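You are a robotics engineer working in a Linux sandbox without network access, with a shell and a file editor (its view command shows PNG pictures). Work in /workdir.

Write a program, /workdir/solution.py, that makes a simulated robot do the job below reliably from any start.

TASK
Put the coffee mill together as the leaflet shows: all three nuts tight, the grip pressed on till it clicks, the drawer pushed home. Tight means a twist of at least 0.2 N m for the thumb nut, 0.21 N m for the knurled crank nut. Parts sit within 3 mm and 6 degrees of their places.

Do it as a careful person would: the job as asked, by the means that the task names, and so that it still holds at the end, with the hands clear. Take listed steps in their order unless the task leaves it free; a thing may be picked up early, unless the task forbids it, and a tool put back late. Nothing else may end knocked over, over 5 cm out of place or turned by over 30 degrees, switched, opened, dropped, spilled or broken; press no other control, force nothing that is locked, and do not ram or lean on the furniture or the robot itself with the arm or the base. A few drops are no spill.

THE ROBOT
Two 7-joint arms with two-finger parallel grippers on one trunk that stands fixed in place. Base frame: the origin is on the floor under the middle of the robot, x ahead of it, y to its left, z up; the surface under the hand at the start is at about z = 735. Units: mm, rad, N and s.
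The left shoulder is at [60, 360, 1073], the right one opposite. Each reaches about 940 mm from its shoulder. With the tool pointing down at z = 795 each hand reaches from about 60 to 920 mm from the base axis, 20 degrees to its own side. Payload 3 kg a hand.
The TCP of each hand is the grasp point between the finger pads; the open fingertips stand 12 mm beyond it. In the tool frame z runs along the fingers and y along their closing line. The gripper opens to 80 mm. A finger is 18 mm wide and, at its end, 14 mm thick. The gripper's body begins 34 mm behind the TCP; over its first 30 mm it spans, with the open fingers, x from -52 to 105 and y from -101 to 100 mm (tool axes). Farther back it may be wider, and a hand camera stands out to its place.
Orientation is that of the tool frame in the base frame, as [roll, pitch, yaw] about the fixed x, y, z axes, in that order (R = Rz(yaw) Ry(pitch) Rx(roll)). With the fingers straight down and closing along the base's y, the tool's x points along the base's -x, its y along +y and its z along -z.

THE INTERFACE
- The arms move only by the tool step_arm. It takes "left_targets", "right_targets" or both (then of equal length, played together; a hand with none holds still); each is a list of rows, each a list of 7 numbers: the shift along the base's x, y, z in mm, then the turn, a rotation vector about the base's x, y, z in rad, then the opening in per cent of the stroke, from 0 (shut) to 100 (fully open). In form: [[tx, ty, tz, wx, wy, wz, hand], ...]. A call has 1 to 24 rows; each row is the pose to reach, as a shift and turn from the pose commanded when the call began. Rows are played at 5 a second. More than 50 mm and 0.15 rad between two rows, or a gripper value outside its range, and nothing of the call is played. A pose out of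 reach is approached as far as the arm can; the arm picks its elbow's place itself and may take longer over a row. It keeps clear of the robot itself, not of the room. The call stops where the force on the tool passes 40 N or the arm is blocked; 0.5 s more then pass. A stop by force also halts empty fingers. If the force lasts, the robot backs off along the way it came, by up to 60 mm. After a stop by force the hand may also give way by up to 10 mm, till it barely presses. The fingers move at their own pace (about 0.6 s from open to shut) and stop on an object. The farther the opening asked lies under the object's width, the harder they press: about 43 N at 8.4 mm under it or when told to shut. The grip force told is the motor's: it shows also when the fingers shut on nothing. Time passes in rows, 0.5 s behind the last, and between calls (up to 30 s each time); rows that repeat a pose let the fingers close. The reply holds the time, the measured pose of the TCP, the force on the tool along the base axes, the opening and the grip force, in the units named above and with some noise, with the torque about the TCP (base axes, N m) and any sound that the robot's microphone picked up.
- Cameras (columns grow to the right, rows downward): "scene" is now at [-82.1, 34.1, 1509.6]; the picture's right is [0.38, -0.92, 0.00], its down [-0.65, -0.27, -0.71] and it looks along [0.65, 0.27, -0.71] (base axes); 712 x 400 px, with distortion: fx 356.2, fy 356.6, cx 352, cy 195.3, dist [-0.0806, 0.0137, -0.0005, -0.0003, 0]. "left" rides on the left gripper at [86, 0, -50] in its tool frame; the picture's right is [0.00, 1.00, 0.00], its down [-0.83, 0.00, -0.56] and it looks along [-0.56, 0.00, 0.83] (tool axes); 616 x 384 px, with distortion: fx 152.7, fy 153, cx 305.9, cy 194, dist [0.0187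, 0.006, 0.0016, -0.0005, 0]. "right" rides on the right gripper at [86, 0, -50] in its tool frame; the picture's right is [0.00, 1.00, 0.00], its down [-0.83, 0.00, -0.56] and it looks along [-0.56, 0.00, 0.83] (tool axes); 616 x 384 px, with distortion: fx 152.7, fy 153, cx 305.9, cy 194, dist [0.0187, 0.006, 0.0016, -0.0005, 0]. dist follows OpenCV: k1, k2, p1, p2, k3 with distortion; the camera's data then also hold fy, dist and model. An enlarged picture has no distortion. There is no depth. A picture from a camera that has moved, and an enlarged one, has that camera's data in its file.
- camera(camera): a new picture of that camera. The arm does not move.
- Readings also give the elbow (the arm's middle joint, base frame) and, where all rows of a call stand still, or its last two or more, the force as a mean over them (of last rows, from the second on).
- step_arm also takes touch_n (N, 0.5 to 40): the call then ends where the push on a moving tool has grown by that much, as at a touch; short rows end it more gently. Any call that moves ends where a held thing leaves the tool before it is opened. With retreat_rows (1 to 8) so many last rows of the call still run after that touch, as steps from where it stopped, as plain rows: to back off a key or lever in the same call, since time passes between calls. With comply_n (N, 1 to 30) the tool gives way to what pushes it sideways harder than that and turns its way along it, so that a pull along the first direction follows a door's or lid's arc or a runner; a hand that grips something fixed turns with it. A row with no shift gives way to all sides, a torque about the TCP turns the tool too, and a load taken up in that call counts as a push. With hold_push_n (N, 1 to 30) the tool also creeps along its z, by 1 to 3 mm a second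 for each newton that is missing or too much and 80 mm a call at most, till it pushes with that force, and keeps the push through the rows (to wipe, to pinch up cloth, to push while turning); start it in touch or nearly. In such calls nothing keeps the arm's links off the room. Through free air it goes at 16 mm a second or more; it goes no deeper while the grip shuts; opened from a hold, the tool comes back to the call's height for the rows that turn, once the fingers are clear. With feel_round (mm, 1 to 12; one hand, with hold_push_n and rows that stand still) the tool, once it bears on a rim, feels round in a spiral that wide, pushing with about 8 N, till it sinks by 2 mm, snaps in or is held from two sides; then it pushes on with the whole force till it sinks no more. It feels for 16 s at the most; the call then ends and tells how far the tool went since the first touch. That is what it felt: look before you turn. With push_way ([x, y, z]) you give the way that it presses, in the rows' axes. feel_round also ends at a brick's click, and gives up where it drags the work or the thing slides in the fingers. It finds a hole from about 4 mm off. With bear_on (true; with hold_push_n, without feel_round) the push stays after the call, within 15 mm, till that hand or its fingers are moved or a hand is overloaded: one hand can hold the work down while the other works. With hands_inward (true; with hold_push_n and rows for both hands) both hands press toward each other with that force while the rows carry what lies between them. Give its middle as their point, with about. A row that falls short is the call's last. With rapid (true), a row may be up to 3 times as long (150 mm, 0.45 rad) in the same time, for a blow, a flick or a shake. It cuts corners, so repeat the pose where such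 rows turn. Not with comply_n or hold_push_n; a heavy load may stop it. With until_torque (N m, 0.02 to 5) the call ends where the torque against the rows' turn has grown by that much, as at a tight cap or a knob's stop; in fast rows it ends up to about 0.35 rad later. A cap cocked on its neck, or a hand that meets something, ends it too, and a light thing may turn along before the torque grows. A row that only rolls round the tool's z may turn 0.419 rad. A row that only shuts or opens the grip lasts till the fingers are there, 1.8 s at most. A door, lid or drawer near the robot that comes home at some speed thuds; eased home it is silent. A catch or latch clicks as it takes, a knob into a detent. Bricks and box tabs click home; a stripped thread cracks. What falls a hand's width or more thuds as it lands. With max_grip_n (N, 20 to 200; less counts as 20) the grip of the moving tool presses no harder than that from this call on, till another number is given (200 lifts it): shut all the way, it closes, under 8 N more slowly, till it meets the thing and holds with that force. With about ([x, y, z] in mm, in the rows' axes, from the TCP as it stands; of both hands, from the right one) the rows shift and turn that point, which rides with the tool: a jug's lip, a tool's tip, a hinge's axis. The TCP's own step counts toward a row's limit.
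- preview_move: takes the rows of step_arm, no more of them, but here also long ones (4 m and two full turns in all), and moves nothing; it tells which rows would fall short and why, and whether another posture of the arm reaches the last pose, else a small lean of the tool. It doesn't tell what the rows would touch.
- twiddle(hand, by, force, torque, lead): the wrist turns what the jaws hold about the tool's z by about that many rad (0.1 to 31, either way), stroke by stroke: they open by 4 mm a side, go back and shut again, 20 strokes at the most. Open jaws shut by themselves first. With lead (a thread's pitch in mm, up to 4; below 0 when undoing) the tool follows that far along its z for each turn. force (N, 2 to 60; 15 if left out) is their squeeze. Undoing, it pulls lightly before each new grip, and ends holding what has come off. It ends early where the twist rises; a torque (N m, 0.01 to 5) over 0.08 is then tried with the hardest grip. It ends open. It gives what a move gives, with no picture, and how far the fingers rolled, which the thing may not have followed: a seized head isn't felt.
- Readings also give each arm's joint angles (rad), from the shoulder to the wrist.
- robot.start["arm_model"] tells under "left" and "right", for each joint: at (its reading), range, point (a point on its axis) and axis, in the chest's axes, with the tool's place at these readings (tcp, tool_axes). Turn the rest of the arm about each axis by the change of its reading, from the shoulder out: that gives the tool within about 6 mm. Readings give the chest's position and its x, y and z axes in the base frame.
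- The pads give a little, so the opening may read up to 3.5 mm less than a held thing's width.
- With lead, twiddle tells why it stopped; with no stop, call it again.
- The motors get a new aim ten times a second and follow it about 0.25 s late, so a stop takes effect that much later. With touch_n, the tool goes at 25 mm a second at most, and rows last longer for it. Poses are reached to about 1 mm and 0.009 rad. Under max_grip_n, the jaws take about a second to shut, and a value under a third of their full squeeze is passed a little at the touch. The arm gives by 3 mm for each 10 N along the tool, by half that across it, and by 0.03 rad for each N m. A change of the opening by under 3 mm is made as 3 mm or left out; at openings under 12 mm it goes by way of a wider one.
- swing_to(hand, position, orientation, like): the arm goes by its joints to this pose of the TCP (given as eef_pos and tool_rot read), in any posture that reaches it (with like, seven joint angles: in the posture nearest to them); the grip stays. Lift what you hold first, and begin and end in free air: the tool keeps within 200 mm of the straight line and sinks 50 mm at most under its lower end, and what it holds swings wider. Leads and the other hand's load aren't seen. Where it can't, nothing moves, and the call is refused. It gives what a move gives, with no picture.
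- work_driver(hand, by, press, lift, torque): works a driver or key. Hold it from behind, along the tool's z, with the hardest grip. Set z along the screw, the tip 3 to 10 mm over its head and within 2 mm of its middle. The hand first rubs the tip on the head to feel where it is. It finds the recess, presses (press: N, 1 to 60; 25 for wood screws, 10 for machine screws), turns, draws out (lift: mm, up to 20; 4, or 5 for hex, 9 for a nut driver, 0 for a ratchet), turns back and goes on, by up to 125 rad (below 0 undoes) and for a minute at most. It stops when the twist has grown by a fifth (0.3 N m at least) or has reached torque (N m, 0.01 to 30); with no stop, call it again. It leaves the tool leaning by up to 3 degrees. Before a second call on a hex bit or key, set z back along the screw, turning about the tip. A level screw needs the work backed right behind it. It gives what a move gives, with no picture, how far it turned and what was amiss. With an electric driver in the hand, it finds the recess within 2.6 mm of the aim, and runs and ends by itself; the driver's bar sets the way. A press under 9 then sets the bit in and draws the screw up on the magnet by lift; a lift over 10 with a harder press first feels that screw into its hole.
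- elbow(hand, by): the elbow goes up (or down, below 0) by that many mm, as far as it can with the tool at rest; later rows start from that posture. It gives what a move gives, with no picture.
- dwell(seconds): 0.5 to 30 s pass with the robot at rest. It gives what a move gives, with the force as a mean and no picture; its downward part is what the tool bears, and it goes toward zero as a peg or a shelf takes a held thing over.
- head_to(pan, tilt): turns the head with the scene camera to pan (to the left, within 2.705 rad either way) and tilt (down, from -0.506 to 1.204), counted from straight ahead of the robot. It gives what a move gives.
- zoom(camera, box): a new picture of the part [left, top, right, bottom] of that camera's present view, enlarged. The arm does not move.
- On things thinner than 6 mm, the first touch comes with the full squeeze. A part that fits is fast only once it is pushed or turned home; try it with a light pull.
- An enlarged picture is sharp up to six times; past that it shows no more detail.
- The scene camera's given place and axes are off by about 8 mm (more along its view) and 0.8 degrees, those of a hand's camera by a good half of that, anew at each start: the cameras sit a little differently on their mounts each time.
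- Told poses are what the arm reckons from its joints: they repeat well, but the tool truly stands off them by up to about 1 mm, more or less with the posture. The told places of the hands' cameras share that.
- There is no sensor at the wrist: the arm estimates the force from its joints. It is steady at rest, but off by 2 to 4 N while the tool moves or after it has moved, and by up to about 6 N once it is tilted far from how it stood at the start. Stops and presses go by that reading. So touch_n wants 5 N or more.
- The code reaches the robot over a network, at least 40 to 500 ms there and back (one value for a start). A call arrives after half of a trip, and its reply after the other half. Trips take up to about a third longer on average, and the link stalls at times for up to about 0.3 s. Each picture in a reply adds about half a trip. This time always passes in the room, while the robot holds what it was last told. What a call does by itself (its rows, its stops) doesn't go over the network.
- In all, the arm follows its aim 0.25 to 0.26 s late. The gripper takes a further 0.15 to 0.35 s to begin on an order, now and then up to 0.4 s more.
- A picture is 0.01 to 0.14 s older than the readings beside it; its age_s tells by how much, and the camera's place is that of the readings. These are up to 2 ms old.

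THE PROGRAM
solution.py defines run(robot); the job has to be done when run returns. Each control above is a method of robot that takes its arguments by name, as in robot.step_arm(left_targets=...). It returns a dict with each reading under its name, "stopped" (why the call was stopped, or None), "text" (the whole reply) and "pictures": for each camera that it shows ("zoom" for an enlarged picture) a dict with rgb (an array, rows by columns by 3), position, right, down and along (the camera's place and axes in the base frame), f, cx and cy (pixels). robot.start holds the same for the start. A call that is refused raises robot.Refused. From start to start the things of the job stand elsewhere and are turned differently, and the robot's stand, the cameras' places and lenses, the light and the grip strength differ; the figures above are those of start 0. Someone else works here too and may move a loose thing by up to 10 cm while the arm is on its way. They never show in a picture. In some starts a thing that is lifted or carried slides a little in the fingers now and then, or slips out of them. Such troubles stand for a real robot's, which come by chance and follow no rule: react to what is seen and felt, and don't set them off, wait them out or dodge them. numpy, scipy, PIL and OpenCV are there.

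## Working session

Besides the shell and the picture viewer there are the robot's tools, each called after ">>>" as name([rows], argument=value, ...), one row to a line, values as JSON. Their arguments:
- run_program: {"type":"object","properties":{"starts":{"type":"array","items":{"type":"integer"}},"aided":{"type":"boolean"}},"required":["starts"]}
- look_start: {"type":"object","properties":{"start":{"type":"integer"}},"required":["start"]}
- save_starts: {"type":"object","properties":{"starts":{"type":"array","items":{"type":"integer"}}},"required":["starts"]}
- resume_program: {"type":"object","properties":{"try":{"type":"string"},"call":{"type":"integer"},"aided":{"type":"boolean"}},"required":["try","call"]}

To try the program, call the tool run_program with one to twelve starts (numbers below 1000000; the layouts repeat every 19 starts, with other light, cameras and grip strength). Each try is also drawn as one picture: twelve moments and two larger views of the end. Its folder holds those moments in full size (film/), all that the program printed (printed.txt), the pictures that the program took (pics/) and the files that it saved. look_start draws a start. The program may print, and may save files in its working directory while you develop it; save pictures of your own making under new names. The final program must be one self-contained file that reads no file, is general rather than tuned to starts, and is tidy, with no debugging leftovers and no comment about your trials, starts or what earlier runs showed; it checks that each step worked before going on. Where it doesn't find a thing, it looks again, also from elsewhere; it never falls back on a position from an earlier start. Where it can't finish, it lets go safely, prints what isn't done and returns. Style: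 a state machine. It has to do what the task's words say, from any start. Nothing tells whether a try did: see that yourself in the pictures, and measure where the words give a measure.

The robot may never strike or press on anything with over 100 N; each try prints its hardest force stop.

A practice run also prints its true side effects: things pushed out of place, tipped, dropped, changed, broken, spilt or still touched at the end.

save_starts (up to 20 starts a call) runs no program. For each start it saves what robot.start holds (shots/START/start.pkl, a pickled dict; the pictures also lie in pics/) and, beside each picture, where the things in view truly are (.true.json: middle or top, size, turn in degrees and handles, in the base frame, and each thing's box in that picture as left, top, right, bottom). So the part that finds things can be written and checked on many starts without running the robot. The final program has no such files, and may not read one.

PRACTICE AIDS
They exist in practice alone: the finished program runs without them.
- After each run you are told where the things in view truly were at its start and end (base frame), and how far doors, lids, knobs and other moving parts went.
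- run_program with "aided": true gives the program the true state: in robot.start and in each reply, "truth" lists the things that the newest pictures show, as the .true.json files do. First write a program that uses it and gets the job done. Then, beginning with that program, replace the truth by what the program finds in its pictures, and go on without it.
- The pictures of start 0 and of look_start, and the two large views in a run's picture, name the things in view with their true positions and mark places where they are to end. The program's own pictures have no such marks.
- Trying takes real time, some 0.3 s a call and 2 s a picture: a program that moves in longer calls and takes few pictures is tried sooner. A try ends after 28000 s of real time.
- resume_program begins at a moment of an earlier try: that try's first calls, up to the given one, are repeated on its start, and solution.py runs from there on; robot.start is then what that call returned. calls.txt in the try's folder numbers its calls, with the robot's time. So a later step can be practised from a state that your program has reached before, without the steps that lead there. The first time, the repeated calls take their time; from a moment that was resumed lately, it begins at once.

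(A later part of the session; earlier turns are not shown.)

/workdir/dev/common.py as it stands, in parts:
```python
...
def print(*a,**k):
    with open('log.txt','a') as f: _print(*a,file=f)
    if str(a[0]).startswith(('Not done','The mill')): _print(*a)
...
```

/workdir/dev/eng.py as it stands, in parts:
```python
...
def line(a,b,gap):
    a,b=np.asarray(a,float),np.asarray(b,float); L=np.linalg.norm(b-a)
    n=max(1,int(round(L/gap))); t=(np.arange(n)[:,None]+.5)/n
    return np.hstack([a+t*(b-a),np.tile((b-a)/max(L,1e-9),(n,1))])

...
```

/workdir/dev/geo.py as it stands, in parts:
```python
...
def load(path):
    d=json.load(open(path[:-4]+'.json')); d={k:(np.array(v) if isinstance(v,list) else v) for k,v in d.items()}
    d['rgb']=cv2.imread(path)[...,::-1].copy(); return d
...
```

```bash
cd /workdir && for n in 28 43; do echo "=== $n"; sed -n '/inspect ring/,$p' runs/053_start$n/log.txt | grep -v "recognise" | awk '/ fit /{c++; if(c>4) next} !/ fit /{c=0} {print}' | cut -c1-175 | head -42; grep -v "^ \|>>>" runs/053_start$n/log.txt | sort | uniq -c; done
```

```text
=== 28
   [68] inspect ring 0.97 [ 0.12 -0.1  -0.08] yaw 0.26 tilt [ 0.   -0.17]
   TRUE [([588.0, 388.0, 814.0], -149.0, 0)] case [([587.0, 388.0, 808.0], 32.0, 0)] crank [([497.0, 123.0, 748.0], -111.0, 0)]
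>>> PLAN spindle 0.0 left True [ 0.  0. 90.] yaw -90.00 tilt [0. 0.]
>>> on_fetch spindle t 154.1 w 49.6 call 68
   [70] fit spindle [662.37 551.63 748.41] yaw 85.44 tilt [-0.03 -0.02] share 0.89 | moved [-0.45 -0.28 -0.09] yaw -2.93 tilt [-0.03 -0.02]
   [72] fit spindle [662.64 551.91 748.45] yaw 83.99 tilt [-0.03 -0.01] share 0.91 | moved [ 0.3  -0.25  0.04] yaw -1.45 tilt [0.01 0.01]
   [72] fit spindle [662.35 551.84 748.66] yaw 85.41 tilt [-0.   -0.02] share 0.86 | moved [-0.1   0.28  0.21] yaw 1.42 tilt [ 0.02 -0.01]
   [75] fit spindle [662.44 551.89 748.67] yaw 85.31 tilt [0.19 0.1 ] share 0.92 | moved [ 0.05 -0.08  0.  ] yaw -0.10 tilt [0.19 0.12]
fetch: the spindle has left the fingers
>>> on_recover spindle t 166.8 w 4.9 call 76
>>> on_search spindle t 170.2 w 14.8 call 78
   SPOT 83 spindle [662.22 551.76] TRUE [([662.0, 551.0, 804.0], -100.0, 0)]
   [83] fit spindle [663.87 540.17 747.46] yaw -99.41 tilt [-0.09 94.42] share 0.49 | moved [ 0.25  0.99 -1.64] yaw 0.03 tilt [ 1.1  -0.11]
   [83] fit spindle [662.06 539.72 747.32] yaw -91.87 tilt [-0.02 94.27] share 0.44 | moved [ 0.3  -1.62 -0.43] yaw 0.02 tilt [ 0.41 -0.27]
   [83] fit spindle [683.45 520.63 748.5 ] yaw 15.08 tilt [ 0.01 -0.01] share 0.24 | moved [-2.2  -3.24 -0.  ] yaw 0.75 tilt [ 0.01 -0.01]
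   [83] fit spindle [679.49 521.53 748.5 ] yaw 85.45 tilt [-0.02 -0.  ] share 0.13 | moved [-0.48  2.76  0.  ] yaw -0.50 tilt [-0.02 -0.  ]
   [89] confirm spindle -0.08 0.07602390741905463 lean 76 [677.68 384.51 743.66] yaw 120.70 tilt [ 0.3  76.15]
   [89] fit spindle [677.01 386.   745.15] yaw 120.64 tilt [ 0.28 75.23] share 0.55 | moved [ 0.01 -0.    0.01] yaw -0.00 tilt [ 0. -0.]
   [89] fit spindle [677.02 385.99 745.16] yaw 120.64 tilt [ 0.28 75.23] share 0.00 | moved [-0.  0.  0.] yaw -0.00 tilt [0. 0.]
   [89] confirm spindle -0.05 0.05 lean 75 [677.02 385.99 745.16] yaw 120.64 tilt [ 0.28 75.23]
   [89] fit spindle [670.56 396.12 750.97] yaw 126.33 tilt [ 8.42 57.78] share 0.54 | moved [-1.82  0.7   0.62] yaw 1.94 tilt [0.49 2.01]
   [89] fit spindle [670.57 396.12 750.97] yaw 126.33 tilt [ 8.43 57.78] share 0.61 | moved [ 0.   -0.01 -0.  ] yaw 0.00 tilt [0. 0.]
   [89] fit spindle [670.54 396.13 750.98] yaw 126.33 tilt [ 8.42 57.78] share 0.36 | moved [0.01 0.01 0.02] yaw 0.00 tilt [-0.  0.]
   [89] confirm spindle -0.04 0.05 lean 58 [670.56 396.12 750.97] yaw 126.33 tilt [ 8.42 57.78]
   [89] fit spindle [677.6  384.68 743.84] yaw 120.64 tilt [ 0.19 76.36] share 0.57 | moved [-1.87 -0.21  0.66] yaw -0.35 tilt [-0.14  1.91]
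   [89] fit spindle [677.05 385.93 745.25] yaw 120.59 tilt [ 0.19 75.51] share 0.54 | moved [ 1.12 -0.16  1.13] yaw -0.01 tilt [ 0.05 -0.85]
   [89] fit spindle [677.61 384.68 743.84] yaw 120.64 tilt [ 0.19 76.36] share 0.58 | moved [-0.   -0.01  0.  ] yaw -0.00 tilt [ 0. -0.]
   [89] fit spindle [677.6  384.68 743.84] yaw 120.64 tilt [ 0.19 76.36] share 0.00 | moved [ 0.  0. -0.] yaw 0.00 tilt [0. 0.]
   [89] confirm spindle -0.07 0.06557465067130579 lean 76 [677.6  384.68 743.84] yaw 120.64 tilt [ 0.19 76.36]
   [89] fit spindle [677.05 385.94 745.24] yaw 120.59 tilt [ 0.19 75.51] share 0.56 | moved [ 0.01 -0.    0.01] yaw -0.00 tilt [-0. -0.]
   [89] fit spindle [677.05 385.93 745.25] yaw 120.59 tilt [ 0.19 75.51] share 0.00 | moved [ 0. -0.  0.] yaw -0.00 tilt [0. 0.]
   [89] confirm spindle -0.05 0.05 lean 76 [677.05 385.93 745.25] yaw 120.59 tilt [ 0.19 75.51]
   CONFIRM [89] spindle -0.05 lean 75 [650. 432. 759.]
   [92] fit spindle [682.23 668.86 747.58] yaw -9.32 tilt [ 0.03 94.53] share 0.03 | moved [ 0.02  1.03 -0.18] yaw -0.08 tilt [-1.2 -0. ]
   [92] fit spindle [690.18 668.17 747.49] yaw -10.43 tilt [-0.03 94.43] share 0.03 | moved [0.05 3.78 0.59] yaw 0.08 tilt [ 1.23 -0.11]
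   [92] fit spindle [731.63 652.42 748.53] yaw 47.85 tilt [0.01 0.  ] share 0.17 | moved [ 0.02 -0.53  0.03] yaw 0.15 tilt [0.01 0.  ]
   [92] fit spindle [731.23 652.69 748.5 ] yaw 54.52 tilt [-0. -0.] share 0.16 | moved [-0.05 -0.05  0.  ] yaw -0.00 tilt [-0. -0.]
   [97] confirm spindle -0.24 0.38000800724685935 lean 74 [876.64 618.17 738.97] yaw -87.26 tilt [ 8.78 73.51]
   [97] fit spindle [878.   618.49 746.57] yaw -88.29 tilt [ 9.12 74.18] share 0.45 | moved [ 0.   -0.02 -0.01] yaw 0.00 tilt [0. 0.]
   [97] fit spindle [878.03 618.47 746.58] yaw -88.28 tilt [ 9.12 74.18] share 0.35 | moved [-0.    0.02  0.01] yaw 0.00 tilt [-0.  0.]
   [97] confirm spindle 0.14 0.05 lean 75 [878.02 618.48 746.57] yaw -88.29 tilt [ 9.12 74.18]
   [97] fit spindle [875.78 622.08 741.92] yaw -85.23 tilt [10.25 84.36] share 0.54 | moved [ 3.73  1.13 -0.16] yaw 2.41 tilt [ 0.58 -1.73]
      1 Not done: spindle, hopper, bridge, thumb1, thumb2, crank, knurled, grip, drawer
      1 fetch: the ring is not where it was
      1 fetch: the spindle has left the fingers
      1 search: the spindle is not to be found
=== 43
   [64] inspect ring 0.97 [-0.5  -0.17  0.22] yaw -0.60 tilt [-0.03 -0.03]
   TRUE [([685.0, 387.0, 814.0], -92.0, 0)] case [([685.0, 387.0, 808.0], -92.0, 0)] crank [([643.0, 154.0, 748.0], -58.0, 0)]
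>>> PLAN spindle 0.0 left True [ 0.  0. 90.] yaw -120.00 tilt [0. 0.]
>>> on_fetch spindle t 105.3 w 49.6 call 64
   [66] fit spindle [595.96 521.51 748.32] yaw 87.24 tilt [-0.02 -0.01] share 0.93 | moved [-0.16 -0.07 -0.1 ] yaw -5.47 tilt [-0.03  0.01]
   [68] fit spindle [595.19 521.95 748.37] yaw 85.02 tilt [0.07 0.02] share 0.91 | moved [0.41 0.79 0.06] yaw -2.22 tilt [0.09 0.03]
   [68] fit spindle [595.81 521.52 747.93] yaw 84.79 tilt [0.04 0.03] share 0.90 | moved [-0.38 -0.65 -0.44] yaw -0.23 tilt [-0.04  0.01]
   [71] fit spindle [595.44 521.99 747.93] yaw 85.32 tilt [ 0.25 -0.19] share 0.92 | moved [0.43 0.41 0.  ] yaw 0.53 tilt [ 0.21 -0.22]
fetch: the spindle has left the fingers
>>> on_recover spindle t 117.5 w 4.9 call 72
>>> on_search spindle t 121.0 w 14.8 call 74
   SPOT 79 spindle [595.69 521.62] TRUE [([595.0, 522.0, 804.0], -93.0, 0)]
   [79] fit spindle [546.95 242.97 747.67] yaw 110.79 tilt [-0.03 94.63] share 0.26 | moved [-0.02  0.34 -0.77] yaw 0.09 tilt [1.36 0.09]
   [79] fit spindle [546.41 242.41 747.33] yaw 114.86 tilt [-0.03 94.29] share 0.29 | moved [ 0.32 -1.22 -0.8 ] yaw 0.04 tilt [ 0.7  -0.24]
   [79] fit spindle [544.04 247.26 748.5 ] yaw 28.65 tilt [-0. -0.] share 0.19 | moved [ 0.31 -0.07 -0.  ] yaw 0.00 tilt [-0. -0.]
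   [79] fit spindle [543.99 247.32 748.51] yaw 57.29 tilt [-0.  0.] share 0.19 | moved [-1.84 -1.48  0.01] yaw -0.00 tilt [-0.  0.]
   [86] confirm spindle -0.05 0.05 lean 95 [622.15 462.31 750.14] yaw -2.67 tilt [-0.13 94.77]
   [86] fit spindle [721.09 461.27 752.73] yaw 162.13 tilt [ 1.07 56.32] share 0.41 | moved [ 0.41 -0.31  0.05] yaw -2.80 tilt [-0.02 -0.2 ]
   [86] fit spindle [721.08 461.27 752.72] yaw 162.13 tilt [ 1.07 56.32] share 0.50 | moved [ 0.01  0.01 -0.  ] yaw -0.00 tilt [-0. -0.]
   [86] fit spindle [721.09 461.27 752.73] yaw 162.13 tilt [ 1.07 56.32] share 0.18 | moved [-0.   -0.   -0.01] yaw -0.00 tilt [ 0. -0.]
   [86] confirm spindle -0.04 0.05 lean 56 [721.09 461.27 752.73] yaw 162.13 tilt [ 1.07 56.32]
   [86] fit spindle [739.8  458.29 748.42] yaw 170.47 tilt [-3.18 79.57] share 0.55 | moved [-3.27 -0.97  1.49] yaw -0.64 tilt [-0.52  1.98]
   [86] fit spindle [739.77 458.31 748.42] yaw 170.47 tilt [-3.18 79.57] share 0.57 | moved [ 0.01 -0.01  0.03] yaw -0.00 tilt [-0.  0.]
   [86] fit spindle [739.8  458.29 748.42] yaw 170.47 tilt [-3.18 79.57] share 0.00 | moved [ 0.  0. -0.] yaw -0.00 tilt [0. 0.]
   [86] confirm spindle -0.05 0.05 lean 80 [739.8  458.29 748.42] yaw 170.47 tilt [-3.18 79.57]
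   CONFIRM [86] spindle -0.05 lean 95 [677. 460. 746.]
   [88] fit spindle [637.34 432.29 747.73] yaw -102.22 tilt [-0.01 94.69] share 0.59 | moved [-0.18  1.39  0.36] yaw 0.04 tilt [0.57 0.15]
   [88] fit spindle [635.45 432.5  747.59] yaw -99.92 tilt [ 0.07 94.53] share 0.55 | moved [-0.05  0.78  0.55] yaw 0.02 tilt [-0.32 -0.  ]
   [88] fit spindle [628.18 369.93 748.5 ] yaw 61.10 tilt [ 0. -0.] share 0.16 | moved [-0.08 -0.28  0.  ] yaw -0.23 tilt [ 0. -0.]
   [88] fit spindle [626.89 371.09 748.5 ] yaw 54.42 tilt [-0.  0.] share 0.15 | moved [ 0.5  -0.78 -0.  ] yaw -0.09 tilt [-0.  0.]
   [90] confirm spindle -0.03 0.05 lean 25 [646.2  420.8  757.13] yaw -145.96 tilt [ 1.78 25.21]
   [90] fit spindle [627.69 408.72 748.55] yaw -145.47 tilt [-0. -0.] share 0.15 | moved [0.   0.02 0.01] yaw 0.00 tilt [-0. -0.]
   [90] fit spindle [627.67 408.74 748.54] yaw -145.47 tilt [ 0. -0.] share 0.06 | moved [ 0.01 -0.01  0.01] yaw -0.00 tilt [0. 0.]
   [90] confirm spindle -0.08 0 lean 0 [627.67 408.73 748.54] yaw -145.47 tilt [ 0. -0.]
   [90] fit spindle [645.07 349.31 753.43] yaw 116.27 tilt [ 0.92 41.68] share 0.33 | moved [-2.56  1.64 -0.48] yaw -0.37 tilt [1.23 1.72]
   [90] fit spindle [645.09 349.3  753.44] yaw 116.27 tilt [ 0.92 41.68] share 0.55 | moved [-0.01 -0.01 -0.  ] yaw 0.00 tilt [ 0. -0.]
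   [90] fit spindle [645.07 349.31 753.43] yaw 116.27 tilt [ 0.92 41.68] share 0.04 | moved [-0.  0.  0.] yaw 0.00 tilt [-0. -0.]
   [90] confirm spindle -0.04 0.05 lean 42 [645.07 349.31 753.43] yaw 116.27 tilt [ 0.92 41.68]
   [90] fit spindle [646.78 342.45 744.43] yaw 113.99 tilt [ 0.04 40.09] share 0.39 | moved [-0.68  0.38 -1.1 ] yaw -0.69 tilt [0.11 0.17]
   [90] fit spindle [646.78 342.43 744.44] yaw 113.99 tilt [ 0.04 40.09] share 0.68 | moved [-0.02  0.01 -0.01] yaw -0.00 tilt [-0. -0.]
   [90] fit spindle [646.78 342.45 744.43] yaw 113.99 tilt [ 0.04 40.09] share 0.09 | moved [-0.  0. -0.] yaw -0.00 tilt [ 0. -0.]
   [90] confirm spindle -0.02 0.05 lean 40 [646.78 342.45 744.43] yaw 113.99 tilt [ 0.04 40.09]
      1 Not done: spindle, hopper, bridge, thumb1, thumb2, crank, knurled, grip, drawer
      1 fetch: the spindle has left the fingers
      1 search: the left arm did not arrive (stopped in row 5 (left hand): the force on the tool changed by as much as was asked; the commanded pose now lies on the row's line, as far along as the tool got)
      1 search: the spindle is not to be found
```

```bash
cd /workdir && cat src/c_zfind.py
```

```text
# ---------------------------------------------------------------- finding things on the table

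# The heights of each thing's level edges, and the angle after which it looks the same again.
LEVELS = dict(leaflet=(0, 88), case=(DECK,), drawer=(37.5,), hopper=(45,), bridge=(10,), stand=(BLOCK,),
              crank=(10,), ring=(27,), thumb=(BLOCK,), grip=(24.6,), knurled=(16,))
PERIODS = dict(leaflet=2 * PI, case=PI, drawer=2 * PI, bridge=PI, stand=PI / 2, crank=2 * PI, ring=PI, spindle=PI / 2)
# Bounds on how much lighter, redder and yellower than the table round it a small part looks (logarithms).
TINTS = dict(thumb=((-1.4, -0.15, 0.02), (0.3, 0.24, 3)), knurled=((-5, -1, -1), (-0.4, 0.1, 0.18)),
             grip=((-1.3, 0.08, 0.18), (-0.1, 0.6, 0.8)), ring=((-5, -1, -1), (-0.2, 0.2, 0.25)),
             bridge=((-5, -1, -1), (-0.15, 0.05, 0.06)), crank=((-5, -1, -1), (1, 0.18, 0.25)))
# The likeness in two views from which on a part counts as recognised.
SURE = dict(ring=0.38, spindle=0.33, hopper=0.5, bridge=0.52, thumb=0.42, crank=0.37, knurled=0.4, grip=0.42, drawer=0.45)
# The tilt at which a round part lies on its side.
LYING = dict(ring=PI / 2, spindle=1.65, hopper=1.15, thumb=PI / 2, knurled=PI / 2, grip=1.33)
# The faces, by the ways they point, on which any other part may come to lie.
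FACES = dict(bridge=((0, 1, 0),), crank=((0, 1, 0), (0, -1, 0), (0, 0, 1)), drawer=((1, 0, 0), (-1, 0, 0), (0, 1, 0), (0, 0, 1)))
ON_TABLE = (5, 5, 0.5, 0.003, 0.003, 0.1)
TIPPED = (5, 5, 0.7, 0.04, 0.04, 0.1)
LEANING = (5, 5, 1.5, 0.15, 0.15, 0.15)
CAMERA_PLAY = (0.25, 0.25, 0.25, 0.001, 0.001, 0.001)
XY = np.eye(3)[:2]


def kind_of(name):
    return name.rstrip("12")


def heading_of(T):
    return np.arctan2(T[1, 0], T[0, 0])


def tipped(T):
    return tilt_of(T) > 0.6


def grounded(shape, T, level=0.0):
    return raised(T, level - apply(T, shape.skin)[:, 2].min())


def middle_of(shape, T):
    return apply(T, shape.ends.mean(0))


def spins(kind, T):
    """The turns to try for a part whose round body does not show its heading."""
    return [about(T, (0, 0, a)) for a in np.arange(0, PERIODS[kind] if kind in ("ring", "spindle") else 0.01, 0.1)]


def settle(shape, T, views, reaches=(8, 5, 4, 3, 2.5)):
    """Refines the pose of a thing that rests on something level."""
    return refine(shape, T, views, TIPPED if tipped(T) else ON_TABLE, pose(middle_of(shape, T)), reaches)


class Chart:
    """Pictures laid together on level planes over a rectangle of the table; `stations` groups them by viewpoint."""

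    CELL = 2.0

    def __init__(self, stations, low, high):
        self.stations, self.views, self.fields = stations, sum(stations, []), {}
        self.cells = np.dstack(np.meshgrid(*[np.arange(a, b, self.CELL) for a, b in zip(low, high)], [TABLE]))
        self.allowed = np.ones(self.cells.shape[:2], bool)

    def table_top(self):
        """The corners of the table's top, as far as it is seen: it lies between the sharpest steps in lightness."""
        light = np.max([sample(view.image, view.project(self.cells)).sum(2) for view in self.views], 0)
        dim, ends = 0.4 * np.median(light), []
        light[light == 0] = dim
        for strip, places in ((light.T, self.cells[0, :, 0]), (light[:, :light.shape[1] // 2], self.cells[:, 0, 1])):
            profile = np.pad(np.percentile(strip, 70, 1), 3, constant_values=dim)
            steps, half = profile[6:] - profile[:-6], len(places) // 2
            ends.append((places[steps[:half].argmax()] + 10, places[half + steps[half:].argmin()] - 10))
        return np.array(list(product(*ends)))[[0, 1, 3, 2]]

    def explain(self, shape, T):
        """Takes a known thing out of the pictures, and its place out of the search."""
        self.fields = {}
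        self.allowed &= inside_by(cv2.convexHull(apply(T, shape.skin)[:, :2].astype(np.float32))[:, 0], self.cells) < -5
        for view in self.views:
            view.blinds.append((shape, T))

    def field(self, level):
        if level not in self.fields:
            size = 2 * np.array(self.cells.shape[1::-1])
            total, count = np.zeros((*size[::-1], 2), np.float32), np.full((*size[::-1], 1), 1e-3, np.float32)
            corner = self.cells[0, 0] + (-self.CELL / 4, -self.CELL / 4, level)
            plane = np.array([(self.CELL / 2, 0, 0, 0), (0, self.CELL / 2, 0, 0), (*corner, 1)]).T
            for view in self.views:
                image = cv2.warpPerspective(np.dstack([view.rgb, view.unhidden()]), view.matrix @ plane, size,
                                            flags=cv2.INTER_LINEAR | cv2.WARP_INVERSE_MAP)
                seen = cv2.erode(image[..., 3], np.ones((9, 9)))
                x, y, w, h = cv2.boundingRect(seen)
                part = np.s_[y:y + h, x:x + w]
                if w:
                    total[part] += edge_field(image[part][..., :3], 1.4) * seen[part][..., None]
                    count[part] += seen[part][..., None]
            self.fields[level] = cv2.resize(cv2.GaussianBlur(total / count, (0, 0), 1.2), size // 2, interpolation=cv2.INTER_AREA)
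        return self.fields[level]

    def match(self, edges, level):
        """For each cell, how well the edges at one level of a part that stands there agree with the pictures."""
        edges = edges[abs(edges[:, 2] - level) < 2.3]
        spots = np.round(edges[:, :2] / self.CELL).astype(int)
        half = abs(spots).max(0)
        stencil = np.zeros((*(2 * half[::-1] + 1), 2), np.float32)
        np.add.at(stencil, tuple((spots + half).T[::-1]), -doubled(edges[:, 3:5]) / len(edges))
        return sum(cv2.filter2D(self.field(level)[..., k], -1, stencil[..., k], borderType=cv2.BORDER_CONSTANT) for k in (0, 1))

    def peaks(self, score, apart, count):
        score, found = np.where(self.allowed, score, 0), []
        while len(found) < count and score.max() > 0:
            found.append(np.unravel_index(score.argmax(), score.shape))
            score[np.linalg.norm(self.cells - self.cells[found[-1]], axis=2) < apart] = 0
        return found

    def clutter(self, count):
        """The places with the most edges that no known thing explains."""
        density = cv2.GaussianBlur(np.linalg.norm(self.field(8), axis=2) * self.allowed, (0, 0), 5)
        return [self.cells[at] for at in self.peaks(density - 0.07, 35, count)]

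    def guesses(self, kind, count):
        """The likeliest poses of an upright thing."""
        shape = SHAPES[kind]
        edges = shape.outline(np.array([0, 0, 1e4]), 1.0)
        edges = edges[abs(edges[:, 5]) < 0.1]
        yaws = np.arange(0, 1e-3 if kind == "ring" else PERIODS.get(kind, 1e-3), 3.6 / abs(shape.ends[:, :2]).max())
        best, turn = np.zeros((2, *self.allowed.shape))
        for yaw in yaws[np.sin(yaws) < -0.6] if kind == "leaflet" else yaws:
            score = np.prod([self.match(carry(flat(yaw=yaw), edges), level).clip(0) for level in LEVELS[kind]], 0)
            turn, best = np.where(score > best, yaw, turn), np.maximum(best, score)
        return [flat(*self.cells[at], turn[at]) for at in self.peaks(best, min(6 + 0.6 * shape.ends[1, 0], 30), count)]

    def fit(self, kind, T):
        """The likeness and the pose of an upright thing near a guess, from the station that shows it best."""
        shape, fits = SHAPES[kind], [(0.0, T)]
        turns = spins(kind, T)
        if kind == "leaflet":
            T = search(shape, T, self.views, T[:3, :2].T * [[1], [0.1]], 110, 3)[0]
        for station in self.stations:
            views = [view for view in station if view.inside(view.project(apply(T, shape.skin))).mean() > 0.1]
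            if views:
                found = settle(shape, search(shape, T, views, XY, 8, 1, turns)[0], views, (4, 3, 2.5))[0]
                fits.append((likeness(shape, found, views) * tinted(kind, found, views), found))
        return max(fits, key=lambda fit: fit[0])

    def find(self, names, count, spots=()):
        """The names and poses of upright things, also tried at these spots; the best fits take their places first."""
        names, found = list(names), []
        fits = [(*self.fit(kind, T), kind) for kind in dict.fromkeys(map(kind_of, names))
                for T in self.guesses(kind, count) + [flat(*spot) for spot in spots]]
        for score, T, kind in sorted(fits, key=lambda fit: -fit[0]):
            name = next((name for name in names if kind_of(name) == kind), None)
            free = self.allowed.flat[np.linalg.norm(self.cells - middle_of(SHAPES[kind], T), axis=2).argmin()]
            if name and free and score > (0.33 if kind == "leaflet" else 0.5):
                note(f"find {kind} {score:.2f} True", T)
                names.remove(name)
                found.append((name, T))
                self.explain(SHAPES[kind], T)
        return found


def likeness(shape, T, views):
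    """The mean agreement of a thing's outline with the pictures' edges; a mere glimpse counts for less."""
    total, count = 0, len(shape.outline(apply(inv(T), views[0].T[:3, 3]), 2.0))
    seen = 0
    for view in views:
        E = view.outline(shape, T, 2.0)
        if len(E):
            total, seen = total + agreement(view, carry(T, E), np.zeros((1, 3)), 1)[0], seen + len(E)
    return total / max(seen, 0.7 * count)


def laid_on(shape, down):
    """The turn in which a thing comes to rest if it is set down with this direction of it pointing down."""
    planes = ConvexHull(shape.skin - shape.skin.mean(0)).equations
    for _ in range(20):
        down = planes[(planes[:, :3] @ down / -planes[:, 3]).argmax(), :3]
    return rot(unit(np.cross(down, (1e-6, 0, -1))) * np.arccos(np.clip(-down[2], -1, 1)))


def resting_poses(kind, leaning=False):
    """The ways in which a part may rest by itself, or lean on something, with its middle over the origin."""
    shape = SHAPES[kind]
    if leaning and kind in LYING:
        tilts = (0.25, 0.45, 0.7, 1.0, 1.3, 1.5, 1.8) if kind == "spindle" else (0.4, 0.8, 1.2, 1.9, 2.3, 2.7)
        turns = [rot((0, tilt, 0)) for tilt in tilts]
    elif leaning:
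        turns = [rot(side * axis) for side in (-1, 1) for axis in np.diag((0.4, 0.22, 0))[:2]]
    elif kind in LYING:
        rolls = PI / 2 + np.linspace(-0.7, 0.7, 5) if kind == "ring" else [0]
        turns = [rot((0, LYING[kind], 0)) @ rot((0, 0, roll)) for roll in rolls] + [np.eye(3), rot((PI, 0, 0))] * (kind != "spindle")
    else:
        turns = [np.eye(3)] + [laid_on(shape, face) for face in FACES[kind]]
    poses = [grounded(shape, pose(turn=turn) @ pose(-shape.ends.mean(0))) for turn in turns]
    return poses + [flat(z=BLOCK)] * (kind == "spindle" and not leaning)


def recognise(kind, spot, views, span, grain, leaning=False):
    """The likeness and the pose of a part near a spot, for each way it may rest or lean there; the best come first."""
    shape, fits = SHAPES[kind], []
    views = [view for view in views if view.inside(view.project(spot), -20)]
    for rest in resting_poses(kind, leaning) if views else ():
        period = 2 * PI if abs(rest[2, 2]) < 0.999 else PERIODS.get(kind, 1e-3)
        step = min(1.5 * grain / abs(apply(rest, shape.skin)[:, :2]).max(), 0.25)
        turns = [about(flat(*spot), (0, 0, yaw)) for yaw in np.arange(0, period, step)]
        for start in search(shape, flat(*spot) @ rest, views, XY, span, grain, turns)[:2]:
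            T = refine(shape, start, views, LEANING, pose(middle_of(shape, start)))[0] if leaning else settle(shape, start, views)[0]
            fits.append((likeness(shape, T, views) * tinted(kind, T, views), T))
            note(f"recognise {kind} {fits[-1][0]:.2f} {likeness(shape, T, views):.2f} {tint(kind, T, views)} lean {np.degrees(tilt_of(T)):.0f}", T)
    return sorted(fits, key=lambda fit: -fit[0])


def confirm(kind, guesses, first, second):
    """The likeness and the pose of the guess from one view that a view from another side bears out best."""
    shape, views, fits = SHAPES[kind], [first, second], []
    for T in guesses:
        ray = unit(first.T[:3, 3] - middle_of(shape, T))
        start = search(shape, pose(7 * ray) @ T, [second], (ray, 0 * ray), 12, 1)[0]
        free = refine(shape, start, views, (3, 3, 3, 0.15, 0.15, 0.15), pose(middle_of(shape, start)))[0]
        sunk = max(0, TABLE - 2 - apply(free, shape.skin)[:, 2].min())
        level = [flat(*middle_of(shape, free)[:2], TABLE, heading_of(free) - heading_of(rest)) @ rest
                 for rest in resting_poses(kind) if abs(rest[2, 2]) > 0.97 and abs(T[2, 2]) > 0.9]
        lying = [(settle(shape, grounded(shape, free, TABLE), views)[0], 0.05)] if sunk and tipped(free) else []
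        for found, doubt in [(free, 0.05 + sunk / 15)] + lying + [(settle(shape, rest, views)[0], 0) for rest in level]:
            alone = [refine(shape, found, [view], CAMERA_PLAY, reaches=(6, 3))[0] for view in views]
            fits.append((min(likeness(shape, seen, [view]) for seen, view in zip(alone, views)) - doubt, found))
            note(f"confirm {kind} {fits[-1][0]:.2f} {doubt} lean {np.degrees(tilt_of(found)):.0f}", found)
    return max(fits, key=lambda fit: (fit[0] - 0.25) * sum(len(view.outline(shape, fit[1], 1.0)) for view in views))


def facing(case, stations):
    """The case's pose, turned round if its label and the drawer's opening prove to lie on its other side."""
    lines = [((x, -WALL, 15), (x, -WALL, 47)) for x in (-29.6, 29.6)] + [((x, -WALL, FLOOR), (x, -30, FLOOR)) for x in (-29.6, 29.6)]
    lines += [((-30, -57.8, z), (30, -57.8, z)) for z in (60, 73)] + [((x, -57.8, 60), (x, -57.8, 73)) for x in (-30, 30)]
    shape, marks, vote = SHAPES["case"], np.vstack([segment(*line, 1.5) for line in lines]), 0
    for views in stations:
        square = unit(apply(inv(case), views[0].T[:3, 3]) - (0, 0, 45))[1]
        T, share = settle(shape, search(shape, case @ flat(yaw=PI * (square > 0)), views, XY, 8, 1)[0], views)
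        E = carry(T, marks[~shape.hides(marks[:, :3] - (0, 0.3, 0), apply(inv(T), views[0].T[:3, 3]))])
        for view in views if share > 0.5 and abs(square) > 0.35 else ():
            seen = E[view.inside(view.project(E[:, :3]))]
            if len(seen):
                vote -= square * (agreement(view, seen, np.zeros((1, 3)), 1)[0] - 0.22 * len(seen))
    if abs(vote) < 6:
        raise Trouble("the case's front cannot be told from its back")
    return case if vote > 0 else case @ flat(yaw=PI)


def colour(P, views):
    """The median colour of the pictures at these points, as logarithms of lightness, redness and yellowness."""
    pixels = np.vstack([np.ones((1, 3))] + [sample(view.image, view.project(P)[None])[0][view.inside(view.project(P))] for view in views])
    red, green, blue = np.log(pixels + 5).T
    return np.median([(red + green + blue) / 3, red - green, green - blue], 1)


def tint(kind, T, views):
    shape = SHAPES[kind]
    middle = middle_of(shape, T)
    ring = [(*middle[:2] + 42 * rot((0, 0, a))[0, :2], apply(T, shape.skin)[:, 2].min()) for a in np.arange(0, 2 * PI, 0.1)]
    return colour(middle + 0.8 * (apply(T, shape.skin) - middle), views) - colour(np.array(ring), views)


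def tinted(kind, T, views):
    """Whether what lies at a pose has the colour of that part."""
    if kind not in TINTS:
        return True
    low, high = TINTS[kind]
    found = tint(kind, T, views)
    return bool((found > low).all() and (found < high).all())


def inside_by(corners, P):
    """How far points lie inside a convex polygon."""
    along = unit(np.roll(corners, -1, 0) - corners)
    inward = np.c_[-along[:, 1], along[:, 0]]
    inward *= np.sign(((corners.mean(0) - corners) * inward).sum(1))[:, None]
    return (P[..., :2] @ inward.T - (corners * inward).sum(1)).min(-1)
```

```bash
cd /workdir && sed -n '/t 1363.3/,$p' runs/053_start36/log.txt | grep -v "^stroke\|  ! " | cut -c1-150 | head -60; grep -B6 "t 1363.3" runs/053_start36/log.txt | cut -c1-150
```

```text
>>> on_recover knurled t 1363.3 w 41.0 call 717
>>> on_search knurled t 1378.8 w 50.9 call 722
   [728] fit x [ 649.45 -106.78  734.08] yaw -22.85 tilt [-0.13  0.1 ] share 0.27 | moved [-0.98 -0.23 -0.02] yaw -0.50 tilt [ 0.01 -0.  ]
   [728] fit x [ 649.4  -106.81  734.1 ] yaw -21.19 tilt [-0.14  0.11] share 0.26 | moved [-1.03 -0.22 -0.  ] yaw -1.71 tilt [-0. -0.]
   [736] fit x [677.93 -84.45 734.1 ] yaw 2.52 tilt [-0.15  0.13] share 0.47 | moved [ 0.47 -1.51 -0.01] yaw 1.94 tilt [-0.07 -0.03]
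   [736] fit x [677.88 -84.54 734.14] yaw -0.69 tilt [-0.18  0.13] share 0.43 | moved [ 0.5  -1.57  0.04] yaw 1.59 tilt [-0.09 -0.02]
   [742] fit x [675.43 -84.97 734.09] yaw 2.73 tilt [-0.05  0.16] share 0.35 | moved [ 1.    0.97 -0.01] yaw 2.16 tilt [0.03 0.01]
   [742] fit x [677.1  -83.73 734.18] yaw -1.37 tilt [-0.1   0.13] share 0.41 | moved [-0.31 -0.79  0.07] yaw 0.92 tilt [-0.01 -0.02]
   [747] fit x [677.29 -84.5  734.14] yaw 5.38 tilt [-0.08  0.18] share 0.59 | moved [-0.14  1.45  0.03] yaw 4.80 tilt [-0.    0.02]
   [747] fit x [677.34 -84.44 734.03] yaw -0.95 tilt [-0.11  0.15] share 0.46 | moved [-0.17  1.51 -0.07] yaw 1.34 tilt [-0.02 -0.  ]
>>> on_fasten knurled t 1459.3 w 80.0 call 747
   [749] fit x [677.35 -84.83 734.19] yaw 6.50 tilt [-0.1   0.18] share 0.67 | moved [ 0.03 -0.34  0.05] yaw 1.12 tilt [-0.03  0.01]
   [749] fit x [677.33 -84.88 734.23] yaw 6.51 tilt [-0.12  0.19] share 0.67 | moved [-0.03 -0.04  0.04] yaw 0.01 tilt [-0.02  0.01]
   [749] fit x [677.35 -84.83 734.19] yaw 6.50 tilt [-0.1   0.18] share 0.67 | moved [ 0.03 -0.34  0.05] yaw 1.12 tilt [-0.03  0.01]
   [749] fit x [677.34 -84.83 734.19] yaw 6.51 tilt [-0.1   0.18] share 0.67 | moved [ 0.01 -0.34  0.06] yaw -1.16 tilt [-0.03  0.01]
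   [750] fit crank [676.79 -85.31 890.58] yaw -179.23 tilt [0.11 4.92] share 0.64 | moved [ 0.68  0.64 -0.08] yaw 0.30 tilt [ 0.08 -0.81]
   [750] fit crank [676.52 -86.02 890.64] yaw -176.52 tilt [-0.05  0.4 ] share 0.73 | moved [ 0.96  0.28 -0.09] yaw -0.44 tilt [-0.05  0.4 ]
   [750] fit crank [676.38 -84.15 890.64] yaw -174.98 tilt [0.05 0.18] share 0.73 | moved [ 1.11  0.38 -0.09] yaw -0.61 tilt [0.05 0.18]
   [752] swung [0.469, 0.019, 0.178, 2.461, 0.096, -0.237, -0.084] [ 551.2    5.5 1074.9] yaw -35.24 tilt [  0.57 128.49]
   [758] fit x [677.56 -84.72 734.2 ] yaw 6.28 tilt [-0.13  0.19] share 0.64 | moved [ 0.25  0.13 -0.03] yaw -0.23 tilt [-0.01  0.  ]
   [758] fit x [677.54 -84.74 734.17] yaw 6.26 tilt [-0.15  0.2 ] share 0.64 | moved [-0.02 -0.02 -0.03] yaw -0.01 tilt [-0.01  0.  ]
   [758] fit x [677.56 -84.72 734.2 ] yaw 6.28 tilt [-0.13  0.19] share 0.64 | moved [ 0.25  0.13 -0.03] yaw -0.23 tilt [-0.01  0.  ]
   [758] fit x [677.54 -84.68 734.2 ] yaw 6.20 tilt [-0.14  0.19] share 0.65 | moved [ 0.23  0.18 -0.02] yaw 1.98 tilt [-0.01  0.  ]
   [759] fit knurled [677.79 -85.49 903.23] yaw 58.62 tilt [-0.49 -1.1 ] share 0.68 | moved [-1.41  0.21 -0.38] yaw 0.00 tilt [-0.54 -1.34]
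   [759] inspect knurled 0.68 [0.1  1.43 0.62] yaw -85.34 tilt [-0.54 -1.34]
   [1083] fit x [676.54 -85.53 734.21] yaw 6.58 tilt [-0.13  0.19] share 0.12 | moved [-1.08 -0.74  0.  ] yaw 0.38 tilt [ 0. -0.]
   [1083] fit x [675.86 -85.61 734.21] yaw 7.30 tilt [-0.13  0.2 ] share 0.13 | moved [-0.68  0.   -0.  ] yaw 0.73 tilt [-0.  0.]
   [1083] fit x [671.74 -99.54 734.21] yaw -2.58 tilt [-0.16  0.17] share 0.16 | moved [0.19 0.15 0.01] yaw 0.39 tilt [-0. -0.]
   [1083] fit x [671.45 -99.82 734.2 ] yaw 0.84 tilt [-0.15  0.18] share 0.18 | moved [-0.09 -0.15 -0.01] yaw 1.52 tilt [0. 0.]
fasten: the case is not where it was
>>> on_recover knurled t 1960.5 w 40.6 call 1083
>>> on_search knurled t 1976.3 w 50.6 call 1088
   [1093] fit x [702.89 -87.83 734.24] yaw -12.51 tilt [-0.15  0.19] share 0.43 | moved [-1.59 -0.46  0.03] yaw -1.52 tilt [0.04 0.05]
   [1093] fit x [702.76 -87.84 734.35] yaw -7.54 tilt [-0.15  0.21] share 0.39 | moved [1.23 0.01 0.15] yaw 0.58 tilt [0.03 0.06]
   [1101] fit x [704.64 -87.41 733.85] yaw -12.81 tilt [-0.08  0.11] share 0.41 | moved [ 0.05  0.29 -0.35] yaw -1.82 tilt [ 0.12 -0.03]
   [1101] fit x [704.82 -87.49 733.96] yaw -7.10 tilt [-0.08  0.1 ] share 0.39 | moved [ 0.26  0.21 -0.24] yaw -1.85 tilt [ 0.1  -0.06]
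   [1106] fit x [704.17 -88.9  734.02] yaw -12.83 tilt [-0.2   0.11] share 0.38 | moved [-0.13 -1.27 -0.19] yaw -1.84 tilt [-0.01 -0.02]
   [1106] fit x [674.41 -78.87 734.23] yaw 9.03 tilt [-0.14  0.22] share 0.16 | moved [-0.16 -0.17  0.03] yaw -0.03 tilt [-0.01  0.02]
   [1111] fit x [705.51 -87.61 734.  ] yaw -12.25 tilt [-0.23  0.08] share 0.45 | moved [ 0.94  0.26 -0.2 ] yaw -1.26 tilt [-0.04 -0.06]
   [1111] fit x [705.47 -87.53 733.99] yaw -9.06 tilt [-0.19  0.13] share 0.43 | moved [ 0.9   0.28 -0.21] yaw -0.93 tilt [-0.01 -0.02]
   [1117] fit x [708.16 -75.99 734.22] yaw -11.26 tilt [-0.17  0.13] share 0.32 | moved [ 0.67 -0.19  0.02] yaw -0.27 tilt [ 0.02 -0.01]
   [1117] fit x [ 701.94 -124.07  734.04] yaw 12.34 tilt [-0.15  0.19] share 0.20 | moved [ 0.31 -0.47 -0.16] yaw 0.41 tilt [-0.03 -0.02]
   [1123] fit x [ 557.54 -204.68  734.2 ] yaw -10.99 tilt [-0.19  0.14] share 0.00 | moved [0. 0. 0.] yaw 0.00 tilt [ 0. -0.]
   [1123] fit x [ 557.54 -204.68  734.2 ] yaw -8.12 tilt [-0.18  0.15] share 0.00 | moved [ 0. -0.  0.] yaw -0.00 tilt [-0. -0.]
   [1128] fit x [ 557.54 -204.68  734.2 ] yaw -10.99 tilt [-0.19  0.14] share 0.00 | moved [0. 0. 0.] yaw 0.00 tilt [ 0. -0.]
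   [1128] fit x [ 557.54 -204.68  734.2 ] yaw -8.12 tilt [-0.18  0.15] share 0.00 | moved [ 0. -0.  0.] yaw -0.00 tilt [-0. -0.]
   [1134] fit x [703.3  -90.09 734.09] yaw -13.29 tilt [-0.19  0.13] share 0.41 | moved [ 1.61  0.92 -0.11] yaw -2.30 tilt [ 0. -0.]
   [1134] fit x [703.27 -89.98 734.17] yaw -10.56 tilt [-0.18  0.13] share 0.40 | moved [ 1.61  0.94 -0.02] yaw -2.44 tilt [ 0.01 -0.02]
   [1139] fit x [703.98 -88.68 734.14] yaw -13.09 tilt [-0.21  0.15] share 0.39 | moved [ 2.59 -0.52 -0.06] yaw -2.11 tilt [-0.02  0.01]
   [1139] fit x [674.19 -96.85 734.2 ] yaw -6.39 tilt [-0.17  0.15] share 0.23 | moved [-0.34 -0.2  -0.01] yaw -1.13 tilt [ 0.   -0.01]
   [1144] fit x [700.15 -87.68 734.14] yaw -12.16 tilt [-0.19  0.13] share 0.34 | moved [ 1.58  0.3  -0.06] yaw -1.17 tilt [-0.   -0.01]
   [1144] fit x [ 704.27 -135.48  734.19] yaw 24.22 tilt [-0.07  0.23] share 0.28 | moved [-0.17  0.29 -0.02] yaw 0.83 tilt [0. 0.]
search: the case is not to be found
>>> on_finish knurled t 2150.1 w 79.7 call 1144
Not done: knurled, grip, drawer
stroke 43 turned 0.0 [-0.04, -0.05, -0.07, 0.03, 0.0, -0.17]
   [717] fit x [ 665.09 -118.26  734.11] yaw -18.24 tilt [-0.13  0.11] share 0.15 | moved [-0.54  0.56  0.01] yaw -1.63 tilt [-0. -0.]
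   [717] fit x [ 664.53 -118.07  734.11] yaw -19.23 tilt [-0.14  0.11] share 0.17 | moved [-0.59 -0.    0.  ] yaw -1.00 tilt [-0. -0.]
   [717] fit x [ 677.22 -104.24  734.08] yaw -12.15 tilt [-0.12  0.13] share 0.20 | moved [-0.16 -0.33 -0.02] yaw -0.12 tilt [ 0. -0.]
   [717] fit x [ 679.47 -123.29  734.11] yaw -26.19 tilt [-0.14  0.1 ] share 0.20 | moved [ 1.05 -0.98  0.  ] yaw -0.40 tilt [0. 0.]
fasten: the case is not where it was
>>> on_recover knurled t 1363.3 w 41.0 call 717
```

```bash
cd /workdir
cat > dev/t_rec.py <<'E'
import pickle,sys,numpy as np,cv2
from scipy.spatial.transform import Rotation
runs=sys.argv[1:]
W,H=1500,270
im=np.full((H*len(runs),W,3),255,np.uint8)
for i,d in enumerate(runs):
    R=pickle.load(open(d+'/rec.pkl','rb'))
    cut=[k for k,r in enumerate(R) if r['tag']=='truth' and r['s']==-3]
    R=R[:cut[1]] if len(cut)>1 else R
    S=[r for r in R if r['tag']=='step']
    M=np.array([r['M'][2] for r in S]); w=np.array([r['w'] for r in S])
    rad=S[0]['hT'][:2,3]-S[0]['T'][:2,3]; L=np.linalg.norm(rad); tan=np.array([rad[1],-rad[0]])/L
    hf=np.array([np.array(r['hF'][:2])@tan for r in S])*0.085; hf-=np.median(hf[:60])
    hp=np.array([(r['hT'][:2,3]-S[0]['hT'][:2,3])@tan for r in S])
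    dr=np.array([np.linalg.norm(r['T'][:2,3]-S[0]['T'][:2,3]) for r in S])
    Fz=np.array([r['F'][2] for r in S]); Fxy=np.array([np.linalg.norm(r['F'][:2]) for r in S])
    print(d,'grip',S[20]['gf'],'dry',M[:12].mean().round(3),M[:12].std().round(3),'run',M[12:180].mean().round(3),M[12:180].std().round(3),M[12:180].max(),'helper sd',hf[12:180].std().round(3),'max',hf[12:180].max().round(2),'Fz',Fz[12:180].mean().round(1),Fz[12:180].std().round(1),'Fxy',Fxy[12:180].mean().round(1),'drift',dr[12:180].max().round(1))
    for tag in('back','grip','open'):
        v=np.array([r['M'][2] for r in R if r['tag']==tag and 0<=r['s']<28]); print('    ',tag,v.mean().round(3),v.std().round(3))
    y0=H*i+H-80
    for v in(0,.2,.4,.6): cv2.line(im,(0,int(y0-v*280)),(W,int(y0-v*280)),(210,210,210))
    for ser,col in((M,(0,0,255)),(hf,(255,0,0)),(np.clip((w-29)/5,-.25,.6),(0,160,0)),(np.clip(dr/10,0,.6),(0,0,0))):
        cv2.polylines(im,[np.c_[np.arange(len(S))*5,y0-ser*280].astype(np.int32)],False,col,1,cv2.LINE_AA)
    last=None
    for r in R:
        if r['tag']=='truth' and r['s']>=24:
            now=r['y']['knurled'][0]-r['y']['crank'][0]
            if last is not None: cv2.putText(im,str(int((last-now+180)%360-180)),((r['s']+2)*30+4,H*i+H-5),0,0.4,(0,0,0))
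            last=now
    cv2.putText(im,d[-7:]+' red Mz, blue helper torque, green width, black drift',(5,H*i+15),0,0.5,(0,0,0))
cv2.imwrite('/tmp/rec.png',im)
E
python3 dev/t_rec.py runs/053_start{33,34,36,46}
```

```text
runs/053_start33 grip 40.2 dry -0.082 0.101 run -0.021 0.104 0.35 helper sd 0.054 max 0.1 Fz 0.2 0.6 Fxy 2.0 drift 1.2
     back -0.058 0.086
     grip -0.051 0.1
     open -0.034 0.105
runs/053_start34 grip 24.8 dry 0.026 0.072 run 0.031 0.105 0.25 helper sd 0.035 max 0.04 Fz 1.2 1.0 Fxy 1.7 drift 1.9
     back -0.018 0.098
     grip -0.001 0.102
     open 0.008 0.091
runs/053_start36 grip 26.7 dry -0.122 0.08 run -0.062 0.075 0.13 helper sd 0.045 max 0.05 Fz -0.2 1.1 Fxy 3.5 drift 2.4
     back -0.056 0.08
     grip -0.065 0.088
     open -0.087 0.086
runs/053_start46 grip 29.2 dry -0.117 0.097 run -0.142 0.09 0.11 helper sd 0.049 max 0.15 Fz 0.9 0.9 Fxy 2.5 drift 1.3
     back -0.17 0.134
     grip -0.175 0.129
     open -0.164 0.094
```

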